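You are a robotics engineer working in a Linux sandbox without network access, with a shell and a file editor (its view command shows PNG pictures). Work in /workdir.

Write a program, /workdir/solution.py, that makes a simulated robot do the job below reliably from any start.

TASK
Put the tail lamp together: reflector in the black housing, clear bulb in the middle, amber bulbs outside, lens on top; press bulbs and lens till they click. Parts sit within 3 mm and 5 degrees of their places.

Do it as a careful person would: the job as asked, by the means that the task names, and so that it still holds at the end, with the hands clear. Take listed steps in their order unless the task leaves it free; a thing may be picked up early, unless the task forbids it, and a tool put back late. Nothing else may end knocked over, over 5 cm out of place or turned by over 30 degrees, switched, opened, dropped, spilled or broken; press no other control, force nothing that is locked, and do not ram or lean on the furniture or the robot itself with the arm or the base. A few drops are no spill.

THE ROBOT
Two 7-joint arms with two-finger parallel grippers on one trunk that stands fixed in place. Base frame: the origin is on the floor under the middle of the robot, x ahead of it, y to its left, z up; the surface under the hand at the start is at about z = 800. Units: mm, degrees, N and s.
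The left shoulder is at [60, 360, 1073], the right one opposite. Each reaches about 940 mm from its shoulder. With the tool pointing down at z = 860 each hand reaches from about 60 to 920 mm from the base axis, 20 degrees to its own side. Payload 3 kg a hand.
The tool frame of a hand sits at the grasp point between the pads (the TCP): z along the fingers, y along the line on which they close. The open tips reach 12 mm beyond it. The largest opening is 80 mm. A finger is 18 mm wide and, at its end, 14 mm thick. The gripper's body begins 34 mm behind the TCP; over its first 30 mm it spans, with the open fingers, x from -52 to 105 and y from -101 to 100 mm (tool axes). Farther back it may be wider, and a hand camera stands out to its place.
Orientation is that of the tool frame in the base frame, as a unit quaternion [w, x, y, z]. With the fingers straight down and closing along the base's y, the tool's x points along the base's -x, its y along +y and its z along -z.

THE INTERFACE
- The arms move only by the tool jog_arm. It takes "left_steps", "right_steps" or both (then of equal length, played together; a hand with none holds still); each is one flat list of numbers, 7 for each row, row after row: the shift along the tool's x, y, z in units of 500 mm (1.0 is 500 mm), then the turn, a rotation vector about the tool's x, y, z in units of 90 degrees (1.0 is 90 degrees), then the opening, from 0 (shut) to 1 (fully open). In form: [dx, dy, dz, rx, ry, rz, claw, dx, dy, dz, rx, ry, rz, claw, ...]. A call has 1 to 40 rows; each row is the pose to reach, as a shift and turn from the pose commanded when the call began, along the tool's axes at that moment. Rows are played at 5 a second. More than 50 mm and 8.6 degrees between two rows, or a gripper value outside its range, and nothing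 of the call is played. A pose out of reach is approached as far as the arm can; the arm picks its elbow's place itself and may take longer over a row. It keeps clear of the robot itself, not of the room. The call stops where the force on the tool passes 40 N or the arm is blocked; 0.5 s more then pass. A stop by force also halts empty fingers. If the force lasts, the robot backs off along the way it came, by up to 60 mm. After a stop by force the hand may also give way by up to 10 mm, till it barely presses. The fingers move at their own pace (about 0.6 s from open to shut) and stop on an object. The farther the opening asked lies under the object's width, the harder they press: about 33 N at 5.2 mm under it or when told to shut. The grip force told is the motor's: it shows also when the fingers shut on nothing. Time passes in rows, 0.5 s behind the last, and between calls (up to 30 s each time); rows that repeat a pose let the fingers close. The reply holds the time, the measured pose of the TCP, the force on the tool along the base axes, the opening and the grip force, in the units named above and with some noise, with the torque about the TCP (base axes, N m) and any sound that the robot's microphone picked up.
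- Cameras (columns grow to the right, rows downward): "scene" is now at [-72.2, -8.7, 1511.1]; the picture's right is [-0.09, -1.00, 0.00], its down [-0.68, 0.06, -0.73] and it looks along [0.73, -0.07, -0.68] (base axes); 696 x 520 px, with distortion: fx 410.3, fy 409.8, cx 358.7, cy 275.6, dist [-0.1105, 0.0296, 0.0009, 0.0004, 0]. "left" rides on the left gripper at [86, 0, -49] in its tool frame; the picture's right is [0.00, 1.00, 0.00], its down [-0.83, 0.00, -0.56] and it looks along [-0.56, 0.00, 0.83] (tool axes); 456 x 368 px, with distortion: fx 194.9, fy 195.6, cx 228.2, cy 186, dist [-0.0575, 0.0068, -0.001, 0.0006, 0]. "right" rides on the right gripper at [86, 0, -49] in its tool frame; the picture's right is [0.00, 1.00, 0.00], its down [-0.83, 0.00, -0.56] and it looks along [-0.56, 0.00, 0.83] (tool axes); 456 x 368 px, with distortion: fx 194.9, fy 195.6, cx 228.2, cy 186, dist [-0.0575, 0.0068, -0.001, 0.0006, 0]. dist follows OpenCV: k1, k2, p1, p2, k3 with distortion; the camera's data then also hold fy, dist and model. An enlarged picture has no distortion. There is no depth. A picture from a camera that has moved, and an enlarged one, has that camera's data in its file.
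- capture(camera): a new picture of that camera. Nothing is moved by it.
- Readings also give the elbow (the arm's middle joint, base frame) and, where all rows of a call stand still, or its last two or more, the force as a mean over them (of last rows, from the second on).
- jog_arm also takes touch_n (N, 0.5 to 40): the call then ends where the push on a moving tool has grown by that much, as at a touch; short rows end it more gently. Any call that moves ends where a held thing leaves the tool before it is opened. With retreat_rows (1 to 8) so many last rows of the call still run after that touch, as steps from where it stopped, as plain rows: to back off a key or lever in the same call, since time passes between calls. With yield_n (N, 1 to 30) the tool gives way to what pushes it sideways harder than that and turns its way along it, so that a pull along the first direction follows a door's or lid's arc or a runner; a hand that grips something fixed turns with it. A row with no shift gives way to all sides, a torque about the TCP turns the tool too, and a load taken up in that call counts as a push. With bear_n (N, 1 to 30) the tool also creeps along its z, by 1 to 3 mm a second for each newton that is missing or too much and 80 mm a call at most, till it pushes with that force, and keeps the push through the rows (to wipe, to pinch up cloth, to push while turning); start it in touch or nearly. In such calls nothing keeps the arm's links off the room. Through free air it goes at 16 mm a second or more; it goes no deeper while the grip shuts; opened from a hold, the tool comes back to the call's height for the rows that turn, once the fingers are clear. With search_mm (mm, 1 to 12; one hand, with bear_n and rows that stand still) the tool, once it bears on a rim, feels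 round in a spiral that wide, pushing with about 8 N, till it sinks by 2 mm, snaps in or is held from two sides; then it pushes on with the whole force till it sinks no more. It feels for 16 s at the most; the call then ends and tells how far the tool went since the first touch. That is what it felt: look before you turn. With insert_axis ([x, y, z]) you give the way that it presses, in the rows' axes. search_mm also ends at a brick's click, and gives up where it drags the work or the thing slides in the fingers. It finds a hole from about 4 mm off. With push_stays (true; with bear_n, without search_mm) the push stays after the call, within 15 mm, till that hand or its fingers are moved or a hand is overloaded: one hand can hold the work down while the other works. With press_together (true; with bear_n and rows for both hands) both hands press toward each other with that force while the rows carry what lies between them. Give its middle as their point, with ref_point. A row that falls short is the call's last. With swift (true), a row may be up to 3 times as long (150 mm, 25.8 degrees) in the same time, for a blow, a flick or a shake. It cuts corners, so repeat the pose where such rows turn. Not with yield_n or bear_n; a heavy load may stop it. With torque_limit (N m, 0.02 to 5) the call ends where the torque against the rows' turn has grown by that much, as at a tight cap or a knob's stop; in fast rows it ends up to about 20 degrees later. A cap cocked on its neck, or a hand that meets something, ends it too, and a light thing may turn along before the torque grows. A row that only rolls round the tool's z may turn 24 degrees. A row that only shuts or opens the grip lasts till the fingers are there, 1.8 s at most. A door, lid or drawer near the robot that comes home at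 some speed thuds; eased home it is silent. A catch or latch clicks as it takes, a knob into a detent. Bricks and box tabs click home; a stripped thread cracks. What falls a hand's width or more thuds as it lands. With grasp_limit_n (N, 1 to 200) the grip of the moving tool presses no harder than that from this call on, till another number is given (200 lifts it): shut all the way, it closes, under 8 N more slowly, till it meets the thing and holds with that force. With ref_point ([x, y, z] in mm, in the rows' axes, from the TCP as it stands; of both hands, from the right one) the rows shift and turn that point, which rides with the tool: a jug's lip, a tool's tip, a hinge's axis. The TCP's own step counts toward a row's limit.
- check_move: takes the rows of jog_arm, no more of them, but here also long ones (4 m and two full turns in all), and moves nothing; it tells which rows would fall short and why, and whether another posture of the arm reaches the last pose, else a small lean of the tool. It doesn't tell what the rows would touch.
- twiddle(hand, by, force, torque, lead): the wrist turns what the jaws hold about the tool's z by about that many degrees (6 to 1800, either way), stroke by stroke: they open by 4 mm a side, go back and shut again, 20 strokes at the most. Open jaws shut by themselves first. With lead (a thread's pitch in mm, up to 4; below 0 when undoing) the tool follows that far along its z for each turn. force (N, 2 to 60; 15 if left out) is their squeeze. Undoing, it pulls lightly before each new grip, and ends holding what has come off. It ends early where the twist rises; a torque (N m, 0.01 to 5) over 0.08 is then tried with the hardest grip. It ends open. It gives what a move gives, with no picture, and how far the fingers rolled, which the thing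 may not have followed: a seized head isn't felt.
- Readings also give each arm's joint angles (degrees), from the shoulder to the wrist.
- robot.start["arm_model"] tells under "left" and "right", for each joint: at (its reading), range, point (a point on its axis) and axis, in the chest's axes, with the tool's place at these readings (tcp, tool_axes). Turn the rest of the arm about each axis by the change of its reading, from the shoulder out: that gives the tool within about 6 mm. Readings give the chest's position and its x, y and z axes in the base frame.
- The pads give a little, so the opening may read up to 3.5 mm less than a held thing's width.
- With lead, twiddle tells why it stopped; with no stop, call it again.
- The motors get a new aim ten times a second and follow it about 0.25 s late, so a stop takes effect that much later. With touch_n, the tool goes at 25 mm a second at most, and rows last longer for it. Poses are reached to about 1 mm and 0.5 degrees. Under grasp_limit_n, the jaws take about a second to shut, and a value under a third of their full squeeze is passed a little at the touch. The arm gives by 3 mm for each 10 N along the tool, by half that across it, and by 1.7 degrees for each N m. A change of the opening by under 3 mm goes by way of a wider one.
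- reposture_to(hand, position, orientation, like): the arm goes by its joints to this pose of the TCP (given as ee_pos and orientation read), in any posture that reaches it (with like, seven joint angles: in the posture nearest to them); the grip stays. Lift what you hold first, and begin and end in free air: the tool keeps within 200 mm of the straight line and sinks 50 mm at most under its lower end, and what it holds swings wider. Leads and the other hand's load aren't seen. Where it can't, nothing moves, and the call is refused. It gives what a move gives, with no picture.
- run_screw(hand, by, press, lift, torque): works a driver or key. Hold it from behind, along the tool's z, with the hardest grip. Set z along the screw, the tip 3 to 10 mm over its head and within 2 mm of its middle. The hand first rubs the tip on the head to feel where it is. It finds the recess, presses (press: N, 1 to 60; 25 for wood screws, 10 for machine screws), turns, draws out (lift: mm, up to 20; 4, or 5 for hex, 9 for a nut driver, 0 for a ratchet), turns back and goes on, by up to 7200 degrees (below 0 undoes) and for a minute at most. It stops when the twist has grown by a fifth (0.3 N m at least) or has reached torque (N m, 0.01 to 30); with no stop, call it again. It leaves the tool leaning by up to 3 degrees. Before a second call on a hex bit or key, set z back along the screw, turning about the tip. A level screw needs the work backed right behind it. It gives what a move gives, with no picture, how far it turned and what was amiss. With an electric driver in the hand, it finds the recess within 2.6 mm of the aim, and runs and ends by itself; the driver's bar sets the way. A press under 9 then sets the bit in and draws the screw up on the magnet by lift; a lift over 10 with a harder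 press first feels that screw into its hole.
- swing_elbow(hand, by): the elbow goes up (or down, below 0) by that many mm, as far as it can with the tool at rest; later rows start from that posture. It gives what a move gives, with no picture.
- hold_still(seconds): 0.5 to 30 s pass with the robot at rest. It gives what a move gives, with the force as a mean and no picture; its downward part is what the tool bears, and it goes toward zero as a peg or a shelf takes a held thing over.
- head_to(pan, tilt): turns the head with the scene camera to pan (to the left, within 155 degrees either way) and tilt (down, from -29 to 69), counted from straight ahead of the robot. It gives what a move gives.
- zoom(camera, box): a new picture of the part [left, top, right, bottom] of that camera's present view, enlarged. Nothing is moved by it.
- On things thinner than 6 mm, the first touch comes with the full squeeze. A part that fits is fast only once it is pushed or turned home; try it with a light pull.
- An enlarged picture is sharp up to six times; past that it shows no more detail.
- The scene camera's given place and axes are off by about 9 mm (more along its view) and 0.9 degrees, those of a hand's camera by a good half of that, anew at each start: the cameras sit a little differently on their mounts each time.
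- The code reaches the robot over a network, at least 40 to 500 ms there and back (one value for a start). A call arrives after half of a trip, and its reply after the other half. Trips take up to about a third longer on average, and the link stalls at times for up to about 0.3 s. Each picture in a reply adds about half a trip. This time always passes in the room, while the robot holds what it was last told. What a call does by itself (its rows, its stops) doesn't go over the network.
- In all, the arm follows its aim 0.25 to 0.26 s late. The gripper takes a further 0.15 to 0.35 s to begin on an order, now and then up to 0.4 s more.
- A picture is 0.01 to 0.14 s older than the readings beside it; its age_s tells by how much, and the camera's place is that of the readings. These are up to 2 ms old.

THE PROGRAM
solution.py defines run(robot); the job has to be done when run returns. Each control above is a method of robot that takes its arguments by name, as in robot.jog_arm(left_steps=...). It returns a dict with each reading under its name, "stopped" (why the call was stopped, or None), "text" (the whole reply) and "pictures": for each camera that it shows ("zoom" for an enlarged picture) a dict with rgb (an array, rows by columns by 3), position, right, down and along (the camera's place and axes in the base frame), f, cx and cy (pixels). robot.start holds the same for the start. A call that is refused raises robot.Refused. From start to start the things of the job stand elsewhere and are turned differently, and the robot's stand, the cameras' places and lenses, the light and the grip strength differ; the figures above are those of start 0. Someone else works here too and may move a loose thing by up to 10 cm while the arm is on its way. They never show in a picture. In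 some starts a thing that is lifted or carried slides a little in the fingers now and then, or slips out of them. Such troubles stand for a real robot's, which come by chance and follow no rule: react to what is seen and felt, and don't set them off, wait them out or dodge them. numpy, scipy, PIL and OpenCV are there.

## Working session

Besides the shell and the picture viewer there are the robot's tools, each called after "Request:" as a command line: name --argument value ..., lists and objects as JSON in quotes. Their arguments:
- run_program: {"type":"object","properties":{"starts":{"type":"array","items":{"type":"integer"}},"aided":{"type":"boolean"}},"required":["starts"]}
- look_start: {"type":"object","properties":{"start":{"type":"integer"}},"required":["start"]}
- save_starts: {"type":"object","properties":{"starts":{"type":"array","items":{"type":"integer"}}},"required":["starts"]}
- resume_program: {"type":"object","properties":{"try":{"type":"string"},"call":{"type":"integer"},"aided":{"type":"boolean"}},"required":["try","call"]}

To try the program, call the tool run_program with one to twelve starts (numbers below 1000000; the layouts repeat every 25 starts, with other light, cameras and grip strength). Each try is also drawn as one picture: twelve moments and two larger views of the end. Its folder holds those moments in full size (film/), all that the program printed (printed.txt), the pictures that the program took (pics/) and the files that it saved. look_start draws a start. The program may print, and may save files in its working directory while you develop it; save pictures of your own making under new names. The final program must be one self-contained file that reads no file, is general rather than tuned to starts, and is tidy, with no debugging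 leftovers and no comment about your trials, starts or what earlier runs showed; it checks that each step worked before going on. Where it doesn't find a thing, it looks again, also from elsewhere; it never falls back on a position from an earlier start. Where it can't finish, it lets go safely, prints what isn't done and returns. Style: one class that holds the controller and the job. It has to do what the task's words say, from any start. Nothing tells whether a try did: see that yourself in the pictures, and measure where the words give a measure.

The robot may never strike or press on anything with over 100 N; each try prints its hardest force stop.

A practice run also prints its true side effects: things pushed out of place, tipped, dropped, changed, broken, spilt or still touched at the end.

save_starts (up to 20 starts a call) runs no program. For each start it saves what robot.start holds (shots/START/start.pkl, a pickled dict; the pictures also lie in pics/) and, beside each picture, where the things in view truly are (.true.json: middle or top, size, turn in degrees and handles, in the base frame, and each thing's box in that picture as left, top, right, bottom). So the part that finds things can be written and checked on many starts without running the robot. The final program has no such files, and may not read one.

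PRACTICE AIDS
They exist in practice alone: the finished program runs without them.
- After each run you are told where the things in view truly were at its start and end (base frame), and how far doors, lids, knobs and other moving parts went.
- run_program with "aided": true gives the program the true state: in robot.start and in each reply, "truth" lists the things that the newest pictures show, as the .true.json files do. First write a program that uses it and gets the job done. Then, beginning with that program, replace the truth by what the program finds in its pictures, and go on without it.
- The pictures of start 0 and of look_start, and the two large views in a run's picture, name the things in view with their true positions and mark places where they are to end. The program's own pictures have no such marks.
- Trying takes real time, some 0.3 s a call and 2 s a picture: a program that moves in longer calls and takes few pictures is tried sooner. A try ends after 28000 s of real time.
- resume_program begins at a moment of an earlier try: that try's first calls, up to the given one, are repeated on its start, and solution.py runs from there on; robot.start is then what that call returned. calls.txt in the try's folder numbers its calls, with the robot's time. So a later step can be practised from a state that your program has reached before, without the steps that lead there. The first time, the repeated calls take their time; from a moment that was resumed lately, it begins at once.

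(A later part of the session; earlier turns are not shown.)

View /tmp/a.png

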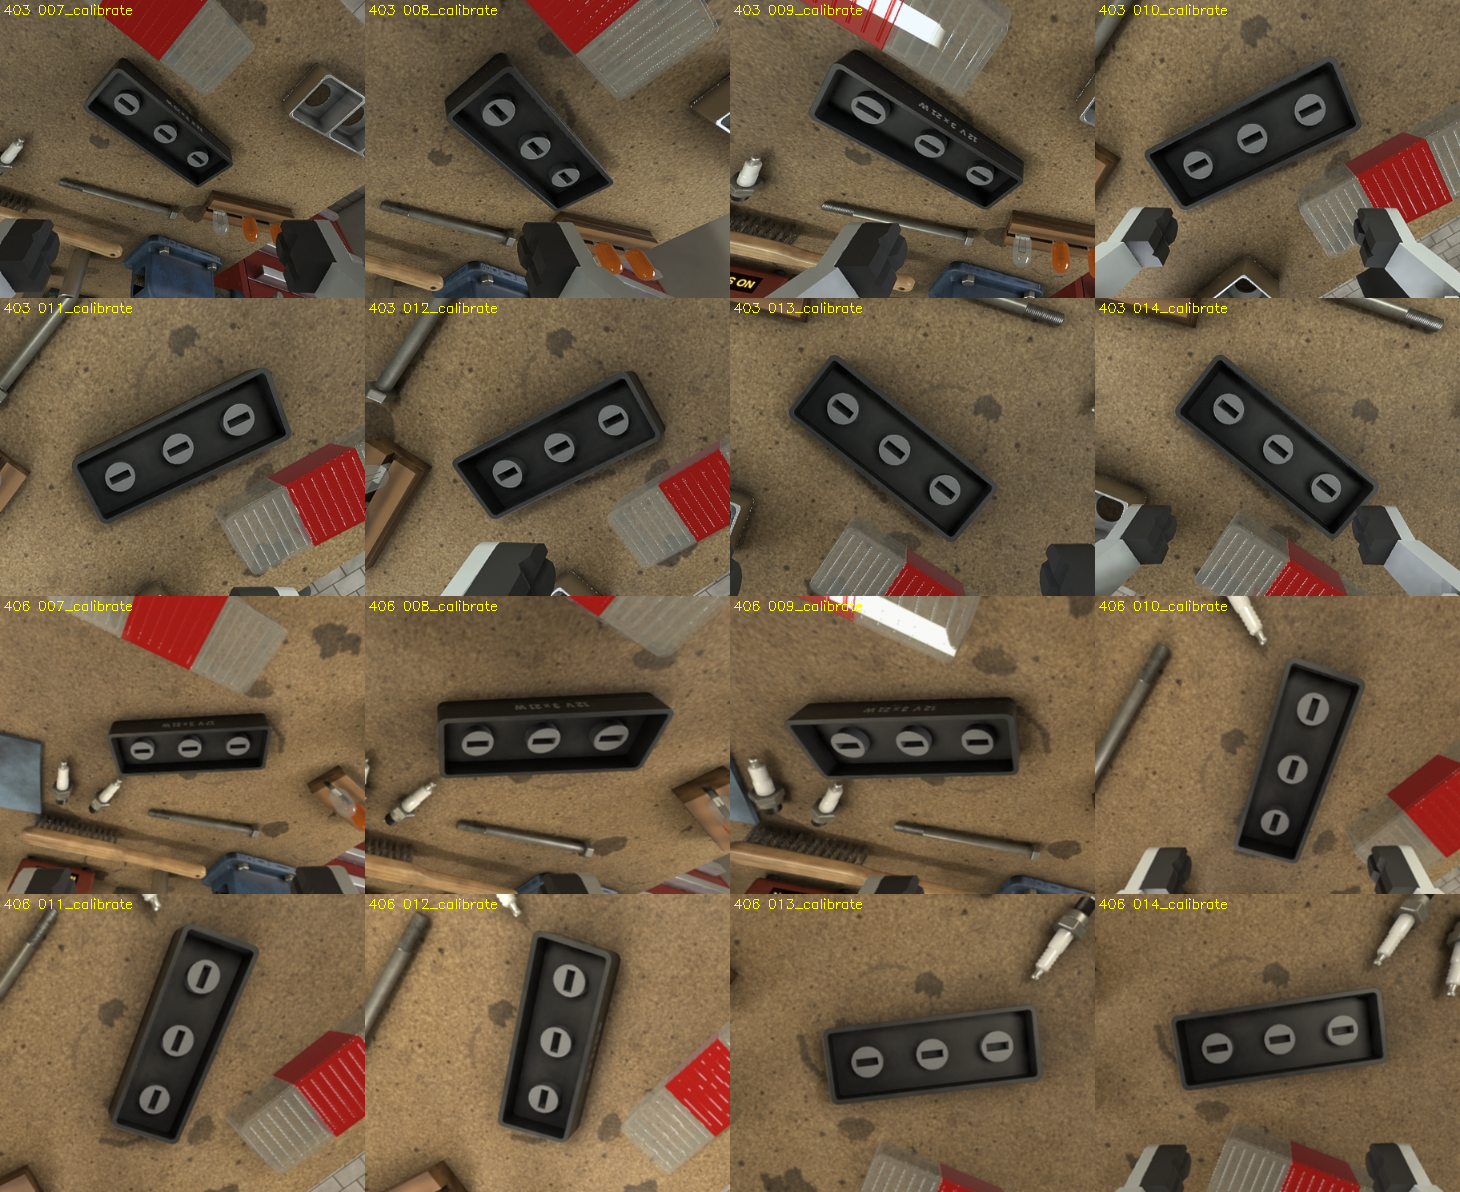

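```bash
cd /workdir && wc -l src/lamp.py && sed -n 1,420p src/lamp.py
```

```text
1039 src/lamp.py
"""Puts the tail lamp together: reflector, three bulbs and lens go into the black housing.

Parts are found by matching outlines of their edges to the pictures. A part's pose is (p, R): the
middle of its foot, and its axes with x along its length and z up. A hand's stance is the array
(x, y, z, yaw, pitch, roll) of its TCP. Units are mm, degrees and N.
"""
import itertools

import cv2
import numpy as np
from scipy.optimize import least_squares
from scipy.spatial.transform import Rotation

HANDS = ("left", "right")
SIDE = {"left": 1, "right": -1}
UP = np.array([0.0, 0.0, 1.0])
TABLE = 800.0
REACH = 698.0      # longest usable stretch between shoulder and wrist
CARRY = 64.0       # height of a carried part's foot above the table
CLEAR = 900.0      # height at which the empty hand passes over everything
FLOOR = 8.0        # height of the housing's floor, on which the reflector sits

# width: between the jaws; grip: their force; hold: height of the TCP over the foot; tall: the part's height.
# Heights of the foot: rest, where it is picked; entry, as it meets the lamp; guided, down to which
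# the hand takes it; seat, in the finished lamp.
BULB = dict(width=20, grip=15, hold=35, tall=41, rest=10, entry=17, guided=12.3, seat=8)
PARTS = {
    "reflector": dict(width=49, grip=20, hold=24, tall=26, rest=0, entry=24, guided=13.5, seat=FLOOR),
    "lens": dict(width=58, grip=20, hold=21, tall=31, rest=0, entry=34, guided=24, seat=24),
    "clear": BULB,
    "amber": BULB,
}
BULBS = ("clear", "amber")
GLASS = 24.0       # height of the middle of a bulb's glass over its foot
RIM = 34.0         # height of the reflector's rim in the housing
PARTITIONS = 54.0  # distance over the reflector's two partitions
SUPPORTS = (0, 10, 18, 31)     # heights of the table, the groove in the bulb block, the block and the lens
# Tilt, and height of the glass's middle, in which a fallen bulb may come to rest.
POSTURES = ((0, 24), (0, 34), (0, 55), (40, 33), (90, 10), (90, 27), (90, 41))
SURE = dict(housing=0.45, reflector=0.42, lens=0.28, clear=0.47, amber=0.2, slot=0.35,
            seated_bulb=0.35, standing_bulb=0.33, fallen_bulb=0.47, stray_bulb=0.6)
# Turn, pitch, distance and side step of the looks that calibrate a hand's camera.
LOOKS = ((10, 5, 280, 0), (10, 5, 220, 90), (10, 5, 220, -90), (120, -20, 170, 0), (120, -20, 280, 130),
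         (120, -20, 280, -130), (185, -30, 280, 0), (185, -30, 170, 0))
NUDGES = ((0, 0), (0, 0), (0, 1), (0, -1), (1, 0), (-1, 0), (1, 1), (-1, -1), (1, -1), (-1, 1))

# How the inside of an edge differs from its outside, as weights on log(red, green, blue).
BRIGHT = np.array([1.0, 1.0, 1.0]) / 3
GREY = np.array([-1.0, 0.0, 1.0])
RED = np.array([0.6, -0.6, 0.0])
TINT = dict(clear=GREY + BRIGHT, amber=np.array([1.5, -1.1, 0.35]))


def spin(degrees):
    return Rotation.from_euler("z", degrees, degrees=True).as_matrix()


def heading(R):
    return np.degrees(np.arctan2(-R[0, 1], R[1, 1]))


def wrap(angle, period=180):
    return (angle + period / 2) % period - period / 2


def unit(v):
    return v / np.linalg.norm(v)


def apart(a, b):
    return np.linalg.norm(a[:2] - b[:2])


def circle(count):
    angles = np.arange(count) * 2 * np.pi / count
    return np.c_[np.cos(angles), np.sin(angles), np.zeros(count)]


def tool_axes(yaw, pitch, roll=0):
    """Fingers down, turned by yaw; a positive pitch leans them away from the camera's side."""
    return Rotation.from_euler("yxz", [180 - pitch, roll, yaw], degrees=True).as_matrix()


def stance(p, R, near):
    """The stance of a tool at p with axes R; its yaw is the turn nearest to `near`."""
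    lean, roll, yaw = Rotation.from_matrix(R).as_euler("yxz", degrees=True)
    return np.r_[p, near + wrap(yaw - near, 360), wrap(180 - lean, 360), roll]


def offset_by(start, way):
    return start + np.r_[way, 0, 0, 0]


def named(thing):
    return thing + " bulb" if thing in BULBS else thing


class TailLampJob:
    def __init__(self, robot):
        self.robot = robot
        self.now = robot.start
        self.sounds = []
        self.aim = {}
        self.claw = {}
        self.shoulder = {}
        self.camera = {}
        for hand in HANDS:
            self.aim[hand] = stance(*self.pose(hand), 0)
            self.claw[hand] = min(1.0, self.now[hand + "_opening"] / 80)
            self.shoulder[hand] = np.add(self.now["chest position"], self.now["arm_model"][hand]["point"][0])
            p, R = self.pose(hand)
            view = self.as_view(self.now["pictures"][hand], np.zeros(6))
            self.camera[hand] = dict(view, eye=R.T @ (view["eye"] - p), axes=R.T @ view["axes"])
        self.mount = {}
        self.table = dict(left=TABLE, right=TABLE, scene=TABLE)
        self.skew = np.zeros(3)
        self.shapes = self.make_shapes()
        self.hand = "right"
        self.pan = None
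        self.held = None
        self.snags = []
        self.known = {}
        self.origin = {}
        self.rest = {kind: part["rest"] for kind, part in PARTS.items()}
        self.fitted = []

    # ---- Moving

    def pose(self, hand):
        w, x, y, z = self.now[hand + "_orientation"]
        return np.array(self.now[hand + "_ee_pos"], float), Rotation.from_quat([x, y, z, w]).as_matrix()

    def jog(self, rows, **options):
        self.now = self.robot.jog_arm(**{self.hand + "_steps": [float(v) for row in rows for v in row]}, **options)
        self.sounds += [sound for sound in ("pop", "snap") if sound in str(self.now.get("heard"))]
        return not self.now["stopped"] and not any("out of reach" in key for key in self.now)

    def move(self, path, step=40.0, **options):
        """Takes the working hand to a stance, or through several; tells whether it got there."""
        hand = self.hand
        path = np.vstack([self.aim[hand], path])
        ways = np.diff(path, axis=0)
        lengths = np.maximum(np.linalg.norm(ways[:, :3], axis=1) / step, np.linalg.norm(ways[:, 3:], axis=1) / min(7.5, 1.5 * step))
        marks = np.r_[0, np.cumsum(lengths)]
        count = max(1, int(np.ceil(marks[-1])))
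        stances = np.column_stack([np.interp(np.arange(1, count + 1) * marks[-1] / count, marks, column) for column in path.T])
        for leg in np.array_split(stances, (count + 21) // 22):
            start = self.aim[hand]
            back = tool_axes(*start[3:]).T
            rows = [[*(back @ (q - start)[:3] / 500), *(Rotation.from_matrix(back @ tool_axes(*q[3:])).as_rotvec(degrees=True) / 90),
                     self.claw[hand]] for q in leg]
            if not self.jog(rows + rows[-1:], **options):
                self.aim[hand] = stance(*self.pose(hand), (start[3] + leg[-1, 3]) / 2)
                return False
            self.aim[hand] = leg[-1]
        return True

    def lift(self, height, **options):
        return self.move(offset_by(self.aim[self.hand], height * UP), **options)

    def settle(self, goal, **options):
        """Moves, then works off the error that the play in the joints leaves."""
        for _ in range(5):
            if not self.move(goal, **options):
                return False
            error = stance(*self.pose(self.hand), goal[3]) - goal
            if np.linalg.norm(error[:2]) < 0.45 and abs(error[2]) < 0.8 and abs(error[3]) < 0.3:
                break
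            self.aim[self.hand] = goal + 0.6 * error
        return True

    def jaws(self, width, **options):
        self.claw[self.hand] = min(1.0, width / 80)
        self.jog([[0] * 6 + [self.claw[self.hand]]], **options)

    def rise(self, height=CLEAR):
        below = height - self.aim[self.hand][2]
        return below < 3 or self.lift(below, step=15)

    def travel(self, goal, step=40.0):
        """Goes to a stance in free air, drawing the arm in wherever it would be overstretched."""
        if not self.rise(min(CLEAR, goal[2])):
            return False
        path = np.linspace(self.aim[self.hand], goal, 25)[1:]
        for q in path:
            inward = unit((self.shoulder[self.hand] - q[:3]) * [1, 1, 0])
            while self.stretch(self.hand, q[:3], *q[3:]) > REACH + 4:
                q[:3] += 2 * inward
        arrived = self.move(path, step)
        self.aim[self.hand] = stance(*self.pose(self.hand), self.aim[self.hand][3])
        return arrived

    def park(self):
        self.rise(CLEAR + 30)
        self.travel(np.array([380, 400 * SIDE[self.hand], 1090, 0, 0, 0]))

    def use(self, hand):
        if hand != self.hand:
            self.park()
            self.hand = hand
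        if hand not in self.mount:
            self.calibrate()

    def bearing(self, hand, p):
        way = p - self.shoulder[hand]
        return np.degrees(np.arctan2(way[1], way[0]))

    def stretch(self, hand, p, *angles):
        """Distance that the upper arm and forearm must span for this stance."""
        along = tool_axes(*angles)[:, 2]
        span = self.shoulder[hand] - (p - 207 * along)
        return np.hypot(np.linalg.norm(np.cross(span, along)) - 88, span @ along)

    # ---- Outlines of the parts

    @staticmethod
    def edges(points, normals, colour, breadth):
        """Rows of point, outward normal, colour step and the widest gap at which the step shows."""
        rows = np.empty((len(points), 10))
        rows[:, :3], rows[:, 3:6], rows[:, 6:9], rows[:, 9] = points, normals, colour, breadth
        return rows

    def line(self, a, b, normal, colour, breadth, count):
        return self.edges(np.linspace(a, b, count), normal, colour, breadth)

    def make_shapes(self):
        line = self.line

        def frame(x, hx, hy, z, colour, breadth, corner, counts):
            lx, ly = hx - corner, hy - corner
            return np.vstack(
                [line((x - lx, s * hy, z), (x + lx, s * hy, z), (0, s, 0), colour, breadth, counts[0]) for s in (1, -1)]
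                + [line((x + s * hx, -ly, z), (x + s * hx, ly, z), (s, 0, 0), colour, breadth, counts[1]) for s in (1, -1)])

        def wire(a, b, across, colour, count):
            across = np.array(across)
            return np.vstack([line(a + s * across, b + s * across, s * unit(across), colour, 1, count) for s in (1, -1)])

        def stem(wedge, filament):
            return np.vstack([frame(0, 8.05, 2.5, 9.1, wedge, 1, 0.8, (10, 3)),
                              wire((-3.5, 0, 25.8), (3.5, 0, 25.8), (0, 0.5, 0), filament, 6)]
                             + [wire((s * 3.27, 0, 13.1), (s * 3.9, 0, 23.8), (0.35, 0, 0), filament, 5) for s in (1, -1)])

        cells = (-50, 0, 50)
        pale = GREY + 0.5 * BRIGHT
        arc = np.linspace(0, np.pi / 2, 10)
        profile = np.r_[np.c_[10 * np.sin(arc), 14.6 - 7.2 * np.cos(arc)], np.c_[10 * np.sin(arc), 32.5 + 8.6 * np.cos(arc)]]
        return dict(
            housing=np.vstack([frame(0, 80, 29.1, 23.7, GREY - 0.3 * BRIGHT, 9, 7, (14, 6)),
                               frame(0, 75.8, 24.9, 23.7, -BRIGHT, 2.5, 4, (14, 6))]
                              + [self.edges(12.15 * circle(16) + (x, 0, 17.1), circle(16), BRIGHT, 9) for x in cells]
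                              + [frame(x, 8, 2.55, 17.1, -BRIGHT, 2.5, 1.5, (4, 2)) for x in cells]),
            slot=frame(0, 8, 2.55, 17.1, -BRIGHT, 2.5, 1.2, (8, 4)),
            reflector=np.vstack([frame(0, 75.55, 24.55, 26, GREY + 0.3 * BRIGHT, 9, 4, (20, 10))]
                                + [frame(x, 23.2, 22.35, 26, -BRIGHT, 2.5, 6, (5, 6)) for x in cells]),
            lens=np.vstack([frame(0, 27.4, 28.4, 31, RED, 9, 3, (10, 14))]
                           + [line((s * 32, t * 28.9, 31), (s * 72, t * 28.9, 31), (0, t, 0), pale, 9, 7)
                              for s in (1, -1) for t in (1, -1)]
                           + [line((s * 79.8, -21, 31), (s * 79.8, 21, 31), (s, 0, 0), pale, 9, 7) for s in (1, -1)]),
            clear=stem(GREY + 2 * BRIGHT, -2 * BRIGHT),
            amber=stem((-4, 2, 0), (-3, 0, 0)),
            glass=np.vstack([radius * circle(48) + z * UP for radius, z in profile]))

    def contour(self, kind, eye, count):
        """The edge that a bulb's glass shows from `eye`."""
        glass = self.shapes["glass"]
        sight = unit(25 * UP - eye)
        across = unit(np.cross(sight, [0.6, 0.8, 0.01]))
        normals = circle(count)[:, :2] @ [across, np.cross(sight, across)]
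        rays = (glass - eye) / ((glass - eye) @ sight)[:, None]
        return self.edges(glass[np.argmax(rays @ normals.T, 0)], normals, TINT[kind], 9)

    def fallen_outline(self, kind, eye):
        """The edges of a bulb seen from any side, with the middle of its glass as their origin."""
        sight = unit(-eye)
        across = unit(np.cross(sight, UP) + 1e-6)
        up = np.cross(across, sight)
        glass = self.contour(kind, eye + GLASS * UP, 24)
        rows = [self.line(10 * side + 16 * UP, 10 * side + 31 * UP, side, TINT[kind], 9, 5) for side in (across, -across)]
        if abs(sight[2]) < 0.8:
            width, depth = abs(np.array([across, up])) @ [8, 2.5, 0]
            end = -0.8 * depth * up
            rows += [self.line(width * side + UP, width * side + 5 * UP, side, TINT["clear"], 9, 4) for side in (across, -across)]
            rows += [self.line(end - 0.6 * width * across, end + 0.6 * width * across, -up, TINT["clear"], 9, 6)]
            if kind == "clear":
                glass = glass[glass[:, 3:6] @ up > -0.8]
        rows = np.vstack([glass] + rows)
        rows[:, 2] -= GLASS
        return rows

    def outline(self, kind, eye):
        """The edges of a part that show from `eye`, all in the part's own axes."""
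        if kind.startswith("fallen "):
            return self.fallen_outline(kind.split()[1], eye)
        rows = self.shapes[kind]
        if kind == "lens":
            rows = rows.copy()
            wall_shows = ((eye - rows[:, :3]) * rows[:, 3:6]).sum(1) > 0
            on_wall = (rows[:, 3] == 0) | (abs(rows[:, 0]) > 70)
            rows[wall_shows & on_wall, 2] = 0
        elif kind in BULBS:
            rows = np.vstack([rows, self.contour(kind, eye, 40)])
        return rows

    # ---- Pictures and matching

    @staticmethod
    def as_view(picture, mount):
        """A picture with its camera's place corrected by `mount` (shift and turn in camera axes)."""
        axes = Rotation.from_matrix(np.column_stack([picture["right"], picture["down"], picture["along"]])).as_matrix()
        return dict(rgb=picture["rgb"], f=picture["f"], centre=np.array([picture["cx"], picture["cy"]]), logs={},
                    eye=picture["position"] + axes @ mount[:3], picture=picture,
                    axes=axes @ Rotation.from_rotvec(mount[3:], degrees=True).as_matrix())

    @staticmethod
    def project(view, points):
        q = (points - view["eye"]) @ view["axes"]
        return view["f"] * q[..., :2] / np.maximum(q[..., 2:], 1) + view["centre"]

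    @staticmethod
    def log_colours(view, blur):
        if blur not in view["logs"]:
            view["logs"][blur] = np.log(cv2.GaussianBlur(view["rgb"].astype(np.float32), (0, 0), blur) + 15)
        return view["logs"][blur]

    def picture(self, point, radius, camera=None):
        """An enlarged picture of the surroundings of a point, by default from the working hand."""
        camera = camera or self.hand
        whole = self.camera[camera]
        if camera in HANDS:
            p, R = self.pose(camera)
            whole = dict(whole, eye=p + R @ whole["eye"], axes=R @ whole["axes"])
        size = np.array(whole["rgb"].shape[1::-1])
        depth = max(20, (point - whole["eye"]) @ whole["axes"][:, 2])
        half = size * np.clip(whole["f"] * radius / depth / size[1], 0.1, 0.5)
        middle = np.clip(self.project(whole, point), half, size - half)
        reply = self.robot.zoom(camera=camera, box=[int(v) for v in np.r_[middle - half, middle + half]])
        return dict(self.as_view(reply["pictures"]["zoom"], self.mount.get(camera, np.zeros(6))), camera=camera)

    def agreement(self, view, kind, p, R, shifts, gap):
        """For each shift of the pose: how well the colours step across the edges, from -1 to 1."""
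        pixel = np.linalg.norm(view["eye"] - p) / view["f"]
        gap = max(gap, 0.8 * pixel)
        rows = self.outline(kind, (view["eye"] - p) @ R)
        rows = rows[rows[:, 9] >= min(gap, rows[:, 9].max())]
        colours = self.log_colours(view, round(max(0.6, 0.5 * gap / pixel) * 3) / 3)
        moved = (shifts @ view["axes"]).astype(np.float32)[:, None]
        sides = []
        for offset in (-gap, gap):
            points = (rows[:, :3] + offset * rows[:, 3:6]) @ R.T + p
            q = ((points - view["eye"]) @ view["axes"]).astype(np.float32) + moved
            pixels = q[..., :2] * (np.float32(view["f"]) / np.maximum(q[..., 2:], 1)) + view["centre"].astype(np.float32)
            sides.append(cv2.remap(colours, pixels, None, cv2.INTER_LINEAR, borderValue=(np.nan,) * 3))
        step = np.nan_to_num(np.einsum("nmc,mc->nm", sides[0] - sides[1], rows[:, 6:9].astype(np.float32)))
        return (step / (abs(step) + 0.15)).mean(1)

    def match(self, view, kind, p, R, reach, turn=(0, 0, 0), gap=2.0, tries=1, axes=np.eye(3), lift=UP, also=()):
        """The best poses within `reach` along and `turn` about the axes, as (score, p, R), best first.

        A grid of mesh `gap` gives the seeds, which then climb. The third shift runs along `lift`.
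        Further views of the same thing may be given in `also`.
        """
        limits = np.r_[reach, turn].astype(float)
        scale = np.r_[1.0, 1, 1, (7, 7, 7) if kind.endswith(BULBS) else (2, 1, 1)]
        finest = 1.2 if kind.startswith("fallen") else 0.4
        slide = np.column_stack([axes[:, 0], axes[:, 1], lift])

        def place(x):
            return p + slide @ x[:3], axes @ Rotation.from_euler("xyz", x[3:], degrees=True).as_matrix() @ axes.T @ R

        def rate(ticks, mesh):
            shifts, turns = np.array(list(itertools.product(*ticks[:3]))), np.array(list(itertools.product(*ticks[3:])))
            middle = shifts.mean(0)
            table = np.mean([[self.agreement(v, kind, *place(np.r_[middle, t]), (shifts - middle) @ slide.T, mesh) for t in turns]
                             for v in (view, *also)], 0)
            return np.c_[shifts, turns[table.argmax(0)]], table.max(0)

        seeds, rough = rate([np.linspace(-l, l, 2 * int(np.ceil(l / s / gap)) + 1) for l, s in zip(limits, scale)], gap)
        found = []
        for _ in range(tries):
            x, step = seeds[rough.argmax()], 0.6 * gap
            rough[np.linalg.norm(seeds[:, :3] - x[:3], axis=1) < 15] = -1
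            for _ in range(40):
                ticks = [np.clip(c + step * s * np.array([0, -1, 1]), -l, l) if l else [0] for c, s, l in zip(x, scale, limits)]
                near, scores = rate(ticks, np.clip(2 * step, finest, gap))
                if np.allclose(x, near[scores.argmax()]):
                    step /= 2
                x = near[scores.argmax()]
                if step < 0.15 * finest:
                    break
            found.append((float(scores.max()), *place(x)))
        return sorted(found, key=lambda f: -f[0])

    def amber_spots(self, view, height):
        """Middles of the amber patches of about a bulb's size, taken to lie at this height."""
        r, g, b = np.moveaxis(self.log_colours(view, 0.7), -1, 0)
        mask = (r - g > 0.35) & (g - b > 0.4) & (r - b > 1.15)
        _, _, boxes, middles = cv2.connectedComponentsWithStats(mask.astype(np.uint8))
        spots = []
        for box, middle in zip(boxes[1:], middles[1:]):
            ray = view["axes"] @ np.r_[(middle - view["centre"]) / view["f"], 1]
            depth = (height - view["eye"][2]) / ray[2]
            if depth > 0 and 130 < box[4] * (depth / view["f"]) ** 2 < 1500:
                spots.append(view["eye"] + depth * ray)
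        return spots

    # ---- Finding things

    def model(self, thing):
        """The outline that stands for a thing, and the height of its foot."""
        if thing != "lamp":
            return thing, self.rest[thing]
        return ("reflector", FLOOR) if self.fitted else ("housing", 0)

    def socket(self, offset):
        p, R = self.known["lamp"]
        return np.r_[(p + offset * R[:, 0])[:2], self.table[self.hand]], R

    def in_lamp(self, p, margin):
        return any(apart(p, top) < margin for top in self.fitted_tops())
```

```bash
cd /workdir && sed -n 420,760p src/lamp.py
```

```text
        return any(apart(p, top) < margin for top in self.fitted_tops())

    def over_lamp(self, p, margin=0):
        middle, R = self.socket(0)
        return bool(np.all(abs((p - middle) @ R)[:2] - margin < (78, 27)))

    def find_bulbs(self, view, kind, p, R, reach):
        """Upright bulbs of a kind that are not yet in the lamp, the likeliest first."""
        if kind == "amber":
            spots = [spot - 25 * UP for spot in self.amber_spots(view, p[2] + 25) if apart(spot, p) < 1.4 * reach + 5]
            found = [self.match(view, kind, spot, R, (8, 8, 0), gap=1)[0] for spot in spots]
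        else:
            found = self.match(view, kind, p, R, (reach, reach, 0), gap=3, tries=1 + reach // 15) + [(0, p, R)]
        found = [self.match(view, kind, q, R, (2, 2, 0), (0, 0, 90), gap=0.8)[0] for _, q, _ in found]
        sure = min(SURE[kind], SURE["standing_bulb"]) if self.rest[kind] == SUPPORTS[-1] else SURE[kind]
        found = [f for f in found if f[0] > sure and not self.in_lamp(f[1], 20)]
        return sorted(found, key=lambda f: apart(f[1], p) if kind == "amber" else -f[0])

    def find_boxes(self, view, kind, p, R, reach):
        """Poses of the housing, the reflector or the lens, the likeliest first."""
        found = self.match(view, kind, p, R, (reach, reach, 0), (0, 0, 90), gap=6 if reach > 150 else 4.5, tries=5)
        if view["camera"] in self.mount:
            found += self.match(view, kind, p, R, (6, 6, 0), (0, 0, 4))
        else:
            # A camera that is not calibrated misjudges distances, and with them sizes.
            eye = view["eye"]
            depth = max(24, 0.06 * np.linalg.norm(eye - p))
            found = [self.match(view, kind, q, Q, (12, 12, depth), (0, 0, 3), gap=3, lift=unit(eye - q))[0] for _, q, Q in found]
            found = [(score, eye + (q - eye) * (p - eye)[2] / (q - eye)[2], Q) for score, q, Q in found]
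        found = [f for f in found if f[0] > SURE[kind] * (0.65 if np.linalg.norm(f[1] - p) < 3 else 1)]
        return sorted(found, key=lambda f: -f[0])

    def recognise(self, view, thing, p, R, reach):
        """The pose of a thing within `reach` of p, or None."""
        kind, rest = self.model(thing)
        find = self.find_bulbs if kind in BULBS else self.find_boxes
        found = find(view, kind, np.r_[p[:2], self.table[view["camera"]] + rest], spin(heading(R)), reach)
        if not found:
            return None
        _, q, Q = found[0]
        return q, Q if Q[:, 0] @ R[:, 0] > 0 else Q @ spin(180)

    def measure(self, thing, reach=65, radius=115):
        """Looks for a thing about its last known place from where the hand is, and notes its pose."""
        p, R = self.known[thing]
        seen = self.recognise(self.picture(p + 20 * UP, radius), thing, p, R, reach)
        if seen:
            self.known[thing] = seen
        return seen is not None

    def in_place(self, thing):
        """Whether a thing is seen where it was last found."""
        p, R = self.known[thing]
        seen = self.recognise(self.picture(p + 20 * UP, 115), thing, p, R, 10)
        return seen is not None and apart(seen[0], p) < 3

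    def bulb_in_row(self, view, kind):
        """From afar: the amber bulb farthest to the right, or the clear one in line with the amber ones."""
        spots = [p - 23 * UP for p in self.amber_spots(view, TABLE + 33)]
        spots = sorted((p for p in spots if 400 < p[0] < 1000 and not self.in_lamp(p + self.skew, 30)), key=lambda p: p[1])
        row = self.known.get("amber", (None, spin(90)))[1]
        if len(spots) > 1:
            row = spin(np.degrees(np.arctan2(*(spots[1] - spots[0])[1::-1])))
        if not spots or kind == "amber":
            return (spots[0], row) if spots else None
        middle = np.mean(spots[:2], 0)
        score, p, _ = self.match(self.picture(middle, 130, view["camera"]), kind, middle, row, (110, 6, 0), gap=3, tries=4, axes=row)[0]
        return (p, row) if score > 0.4 else None

    def survey(self, thing):
        """Looks over the table with the head's camera, from several directions if need be."""
        for pan, centre in ((-6, (680, -60)), (14, (680, 220)), (-26, (640, -360))):
            if pan != self.pan:
                self.pan, self.now = pan, self.robot.head_to(pan=pan, tilt=42)
                self.camera["scene"] = self.as_view(self.robot.capture(camera="scene")["pictures"]["scene"], np.zeros(6))
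            view = self.picture(np.r_[centre, TABLE], 290, "scene")
            if thing in BULBS:
                seen = self.bulb_in_row(view, thing)
            else:
                seen = self.recognise(view, thing, np.r_[centre, TABLE], self.known.get(thing, (None, spin(90)))[1], 330)
            if seen:
                self.known[thing] = (seen[0] + self.skew, seen[1])
                return True
        return False

    def look_from(self, point, turn, pitch, distance, aside=0):
        """Aims the hand's camera at a point, or beside it; with no turn, it looks away from the shoulder."""
        yaw = self.bearing(self.hand, point) - SIDE[self.hand] * turn
        camera = self.camera[self.hand]
        p = point - tool_axes(yaw, pitch) @ (camera["eye"] + camera["axes"] @ [aside, 0, distance])
        self.travel(np.r_[p[:2], max(p[2], CLEAR), yaw, pitch, 0])

    def search(self, thing):
        """Finds a thing anew: from above its last place, with the head, then by sweeping the table."""
        if thing in self.known and self.hand in self.mount:
            turn = SIDE[self.hand] * (self.bearing(self.hand, self.known[thing][0]) - self.aim[self.hand][3])
            for turn in (np.clip(turn, 0, 180), 120):
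                self.look_from(self.known[thing][0], turn, -turn / 6, 260)
                if self.measure(thing, 135, 170):
                    return
        if self.aim[self.hand][0] > 400:
            self.park()
        if self.survey(thing):
            return
        for y, x in itertools.product((-80, 120, -280), (600, 780)):
            spot = np.array([x, y, TABLE])
            self.look_from(spot, 150, -25, 280)
            seen = self.recognise(self.picture(spot, 170), thing, spot, spin(90), 135)
            if seen:
                self.known[thing] = seen
                return
        raise RuntimeError(f"the {named(thing)} was not found")

    def calibrate(self):
        """Finds how the hand's camera sits on its mount, and the table's height, from several looks at the lamp."""
        kind, rest = self.model("lamp")
        self.jaws(80)
        for _ in range(4):
            surveyed = self.known["lamp"][0]
            views = []
            for look in LOOKS:
                p, R = self.known["lamp"]
                self.look_from(p + 20 * UP, *look)
                view = self.picture(p + 20 * UP, 110 if views else 150)
                seen = self.recognise(view, "lamp", p, R, 30 if views else 120)
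                if seen:
                    views = [v for v in views if apart(v[1], seen[0]) < 25] + [(view["picture"], *seen)]
                    self.known["lamp"] = seen
            x, misfit = self.solve_mount(kind, TABLE + rest, views) if len(views) >= len(LOOKS) - 1 else (None, np.inf)
            if misfit < 0.7:
                if not self.mount and apart(x[6:9], surveyed) < 75:
                    self.skew = (x[6:9] - surveyed) * [1, 1, 0]
                    self.known = {thing: (p + self.skew, R) for thing, (p, R) in self.known.items()}
                self.mount[self.hand], self.table[self.hand] = x[:6], x[8] - rest
                self.known["lamp"] = x[6:9], spin(x[9])
                return
            if not views:
                self.search("lamp")
        raise RuntimeError(f"the {self.hand} hand's camera could not be calibrated")

    def solve_mount(self, kind, height, views):
        """The mount correction and lamp pose (x, y, z, yaw) on which all views agree, and their misfit in mm."""
        x = np.r_[np.zeros(6), np.mean([p for _, p, _ in views], 0), heading(views[0][2])]
        for first in (True, False, False):
            sightings = []
            for picture, p, R in views:
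                view = self.as_view(picture, x[:6])
                if not first:
                    _, p, R = self.match(view, kind, x[6:9], spin(x[9]), (4, 4, 0), (0, 0, 1), gap=1.5)[0]
                _, p, R = self.match(view, kind, p, R, (3, 3, 24 if first else 3), (0, 0, 1), gap=1.5, lift=unit(view["eye"] - p))[0]
                points = self.shapes[kind][:, :3]
                R = spin(x[9] + wrap(heading(R) - x[9]))
                weight = np.linalg.norm(view["eye"] - p) / view["f"] / np.sqrt(len(points))
                sightings.append((picture, self.project(view, points @ R.T + p), weight))

            def errors(x):
                placed = points @ spin(x[9]).T + x[6:9]
                seen = [(self.project(self.as_view(picture, x[:6]), placed) - pixels).ravel() * weight for picture, pixels, weight in sightings]
                return np.concatenate(seen + [0.15 * np.r_[x[:6], x[8] - height] / [4, 4, 8, 0.4, 0.4, 0.4, 1]])

            fit = least_squares(errors, x)
            x = fit.x
        return x, np.sqrt(2 * fit.cost / len(views))

    # ---- Picking

    @staticmethod
    def grasp_point(kind, p, R, yaw, pitch):
        """Where the TCP takes a part: so high that the fingertips stay above the lamp while it is guided in."""
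        tips = p + (PARTS[kind]["hold"] - 12 + 9 * abs(np.sin(np.radians(pitch)))) * R[:, 2]
        return tips - 12 * tool_axes(yaw, pitch)[:, 2]

    def fitted_tops(self):
        return [self.socket(offset)[0] + 49 * UP for kind, offset in self.fitted if kind in BULBS]

    def strain(self, hand, p, angles, tops):
        """How far a pose lies beyond the arm's reach or the wrist's turn, or dips the gripper's body onto `tops`."""
        stretch = max(self.stretch(hand, p + z * UP, *angles) for z in (0, 50))
        turn = SIDE[hand] * (angles[0] - self.bearing(hand, p))
        q = (np.reshape(tops, (-1, 3)) - p) @ tool_axes(*angles)
        under = (q[:, 0] > -60) & (q[:, 0] < 113) & (abs(q[:, 1]) < 108)
        dip = np.max(-30 - q[under, 2], initial=0)
        return max(0, stretch - 680) + 5 * max(0, stretch - REACH) + 5 * max(0, -195 - turn, turn - 105) + 3 * dip

    def plan(self, kind, offset):
        """Hand, yaw and pitch of the grip that suits both the part's place and its seat."""
        (source, S), (target, T) = self.known[kind], self.socket(offset)
        target = target + PARTS[kind]["guided"] * UP
        bulb, row = self.known["clear" if kind == "clear" else "amber"]
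        tops = self.fitted_tops() + [bulb + 44 * n * row[:, 0] + 41 * UP for n in range(-2, 3)]
        options = []
        for hand in HANDS:
            if kind in BULBS:
                facing = wrap(heading(S) + 90) - 180 * SIDE[hand]
                grips = [(facing + off, pitch, 0.2 * abs(off) + abs(pitch + 24)) for off in range(-40, 41, 5) for pitch in range(-35, -10, 5)]
            else:
                grips = [(wrap(heading(S)) + half, pitch, abs(pitch)) for half in (-180, 0, 180) for pitch in (0, 10, -10, -20)]
            for yaw, pitch, cost in grips:
                cost += 8 * (hand != self.hand)
                cost += 15 * sum(np.exp(-(wrap(yaw - y, 360) / 20) ** 2 - ((pitch - t) / 6) ** 2) for y, t in self.snags)
                cost += 2 * self.strain(hand, self.grasp_point(kind, source, S, yaw, pitch), (yaw, pitch), tops)
                for half in (0,) if kind in BULBS else (-180, 0, 180):
                    end = yaw + wrap(heading(T) - heading(S)) + half
                    strain = self.strain(hand, self.grasp_point(kind, target, T, end, pitch), (end, pitch), tops)
                    options.append((cost + 2 * strain + 0.05 * abs(end - yaw) + 0.03 * abs(end + 90 * SIDE[hand]), hand, yaw, pitch, end))
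        return min(options)[1:]

    def approach(self, kind, yaw, pitch, along):
        """Lowers the open jaws round a part, looking on the way; False if it is not where it was."""
        for height, play in ((70, 12), (30, 3), (0, 3)):
            p, R = self.known[kind]
            goal = np.r_[self.grasp_point(kind, p + along * R[:, 0], R, yaw, pitch) + height * UP, yaw, pitch, 0]
            if height == 70:
                self.travel(np.r_[goal[:2], max(CLEAR, goal[2]), goal[3:]])
            elif not (self.move(goal, step=20) if height else self.settle(goal, step=10, touch_n=4)):
                self.snags.append((yaw, pitch))
                return False
            if not self.measure(kind, *((65, 115) if kind not in BULBS else (50, 75) if height else (10, 35))):
                self.rise()
                self.search(kind)
                return False
            turned = wrap(heading(self.known[kind][1]) - heading(R))
            if apart(p, self.known[kind][0]) > play or abs(turned) > (30 if kind in BULBS else play):
                return False
            yaw += 0 if kind in BULBS else turned
        return True

    def pick(self, kind, offset):
        """Takes a part and notes how it sits in the hand."""
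        part = PARTS[kind]
        self.snags = []
        for _ in range(12):
            hand, yaw, pitch, end = self.plan(kind, offset)
            self.use(hand)
            room, along = (10, 0) if kind in BULBS else ((16, 0), (7, 0), (7, 18), (7, -18))[len(self.snags) % 4]
            self.jaws(part["width"] + room)
            if self.approach(kind, yaw, pitch, along):
                self.jaws(0, grasp_limit_n=part["grip"])
                if abs(self.now[hand + "_opening"] - part["width"]) < 4 and self.measure(kind, 10, 35 if kind in BULBS else 115):
                    (p, R), (tcp, axes) = self.known[kind], self.pose(hand)
                    self.held = dict(kind=kind, p=axes.T @ (p - tcp), R=axes.T @ R, end=end, home=self.aim[hand])
                    self.origin.setdefault(kind, (p, R))
                    return
                self.jaws(part["width"] + room)
            self.rise()
        raise RuntimeError(f"the {named(kind)} could not be picked")

    # ---- Recovering a part that has slipped

    def sight_bulb(self, kind, views, spot, reach):
        """Poses that a fallen bulb may have about a spot, the likeliest first; p is the middle of its glass."""
        view, *also = views
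        shape, table = "fallen " + kind, self.table[self.hand]
        found = []
        for tilt, height in POSTURES:
            R = Rotation.from_euler("zy", [45, tilt], degrees=True).as_matrix()
            found += self.match(view, shape, np.r_[spot[:2], table + height], R, (reach, reach, 0), (0, 0, 180 if tilt else 0),
                                gap=3, tries=1 + reach // 50, also=also)
        if kind == "amber":
            spots = self.amber_spots(view, table + 28)
            home, row = self.origin[kind]
            found = [f for f in found if any(apart(f[1], spot) < 15 for spot in spots)
                     and all(apart(f[1], home + pitch * row[:, 0]) > 15 for pitch in (-44, 44))]
        found = sorted((f for f in found if not self.in_lamp(f[1], 15)), key=lambda f: -f[0])[:4]
        found = [self.match(view, shape, p, R, (4, 4, 4), (24, 24, 90), gap=1.8, axes=R, lift=R[:, 2], also=also)[0] for _, p, R in found]
        found = [f for f in found if f[0] > SURE["fallen_bulb"] and (f[1][2] > table + 20 or not self.over_lamp(f[1]))]
        return sorted(found, key=lambda f: -f[0])

    def sight_box(self, kind, views, spot, R):
        """The pose of the fallen reflector or lens about a spot, or None."""
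        view, *also = views
        spot = np.r_[spot[:2], self.table[self.hand]]
        found = self.match(view, kind, spot, R, (120, 120, 0), (0, 0, 90), gap=4.5, tries=3, also=also)
        if found[0][0] < SURE[kind] + 0.13:
            askew = self.match(view, kind, spot + 24 * UP, R, (48, 48, 24), (36, 18, 30), gap=6, tries=4, axes=R, also=also)
            found += [(score - 0.04, q, Q) for score, q, Q in askew]
        score, q, Q = max(found, key=lambda f: f[0])
        return (q, Q) if score > 0.75 * SURE[kind] else None

    def look_twice(self, point, distance, radius):
        views = []
        for turn in (140, 50):
            self.look_from(point, turn, -turn / 6, distance)
            views.append(self.picture(point, radius))
        return views

    def find_fallen(self, kind, p):
        """The pose of a bulb that was last seen at p, however it lies, or None."""
        p = np.r_[p[:2], TABLE + 20]
        for spot in (p, p, *(p + 150 * circle(4))):
            found = []
            for _, q, _ in self.sight_bulb(kind, self.look_twice(spot, 260, 170), spot, 120):
                if not any(f[0] > SURE["stray_bulb"] for f in found):
                    found += self.sight_bulb(kind, self.look_twice(q, 170, 55), q, 21)
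            # Other pale things lie on the bench, so away from the lamp a clear bulb has to show plainly.
            found = [f for f in found if f[0] > SURE["stray_bulb"] or kind == "amber" or self.over_lamp(f[1])]
            if found:
                return max(found, key=lambda f: f[0])[1:]
        return None

    def transfer(self, kind, grip, goal, width):
        """Takes a part at one stance and sets it down softly at about another, or else back; tells where it was left."""
        def gripped():
            return -9 < self.now[self.hand + "_opening"] - width < 4

        self.jaws(width + 16)
        self.travel(offset_by(grip, max(50, CLEAR - grip[2]) * UP))
        if not (self.move(offset_by(grip, 15 * UP), step=10, touch_n=3) and self.settle(grip, step=3, touch_n=3)):
            self.lift(1)
        self.jaws(0, grasp_limit_n=PARTS[kind]["grip"])
        if gripped():
            self.lift(60, step=8)
        for place in (goal, grip):
            if (gripped() and self.travel(offset_by(place, max(70, CLEAR - place[2]) * UP), step=20)
                    and self.move(offset_by(place, 25 * UP), step=10, touch_n=3)):
                self.lift(-35, step=1, touch_n=1.5)
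                break
        left = self.pose(self.hand)[0]
        self.jaws(width + 5)
        self.jaws(width + 14)
        self.rise(CLEAR + 40)
        return left

    def reach_for(self, tips, yaw, normal=UP):
        """Chooses the hand and the stance that bring the fingertips to a point, as nearly against `normal` as is easy."""
        tips = tips - self.table[self.hand] * UP
        tops = self.fitted_tops()

        def cost(hand, *angles):
            lean = np.degrees(np.arccos(min(1, -normal @ tool_axes(*angles)[:, 2])))
            return (self.strain(hand, tips + (TABLE + 12) * UP, angles, tops) + lean + 0.5 * abs(angles[2])
                    + 10 * (abs(wrap(angles[0] - yaw, 360)) < 90) + 15 * (hand != self.hand))

        hand, *angles = min(itertools.product(HANDS, yaw + np.arange(-360, 361, 180), range(-30, 31, 10), (0, -12, 12)),
                            key=lambda option: cost(*option))
        self.use(hand)
        return np.r_[tips + self.table[hand] * UP - 12 * tool_axes(*angles)[:, 2], angles]

    def stands(self, kind, p, rest):
        """Looks from close by whether a bulb stands at p on something of this height, and notes its pose if so."""
        p = np.r_[p[:2], self.table[self.hand] + rest]
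```

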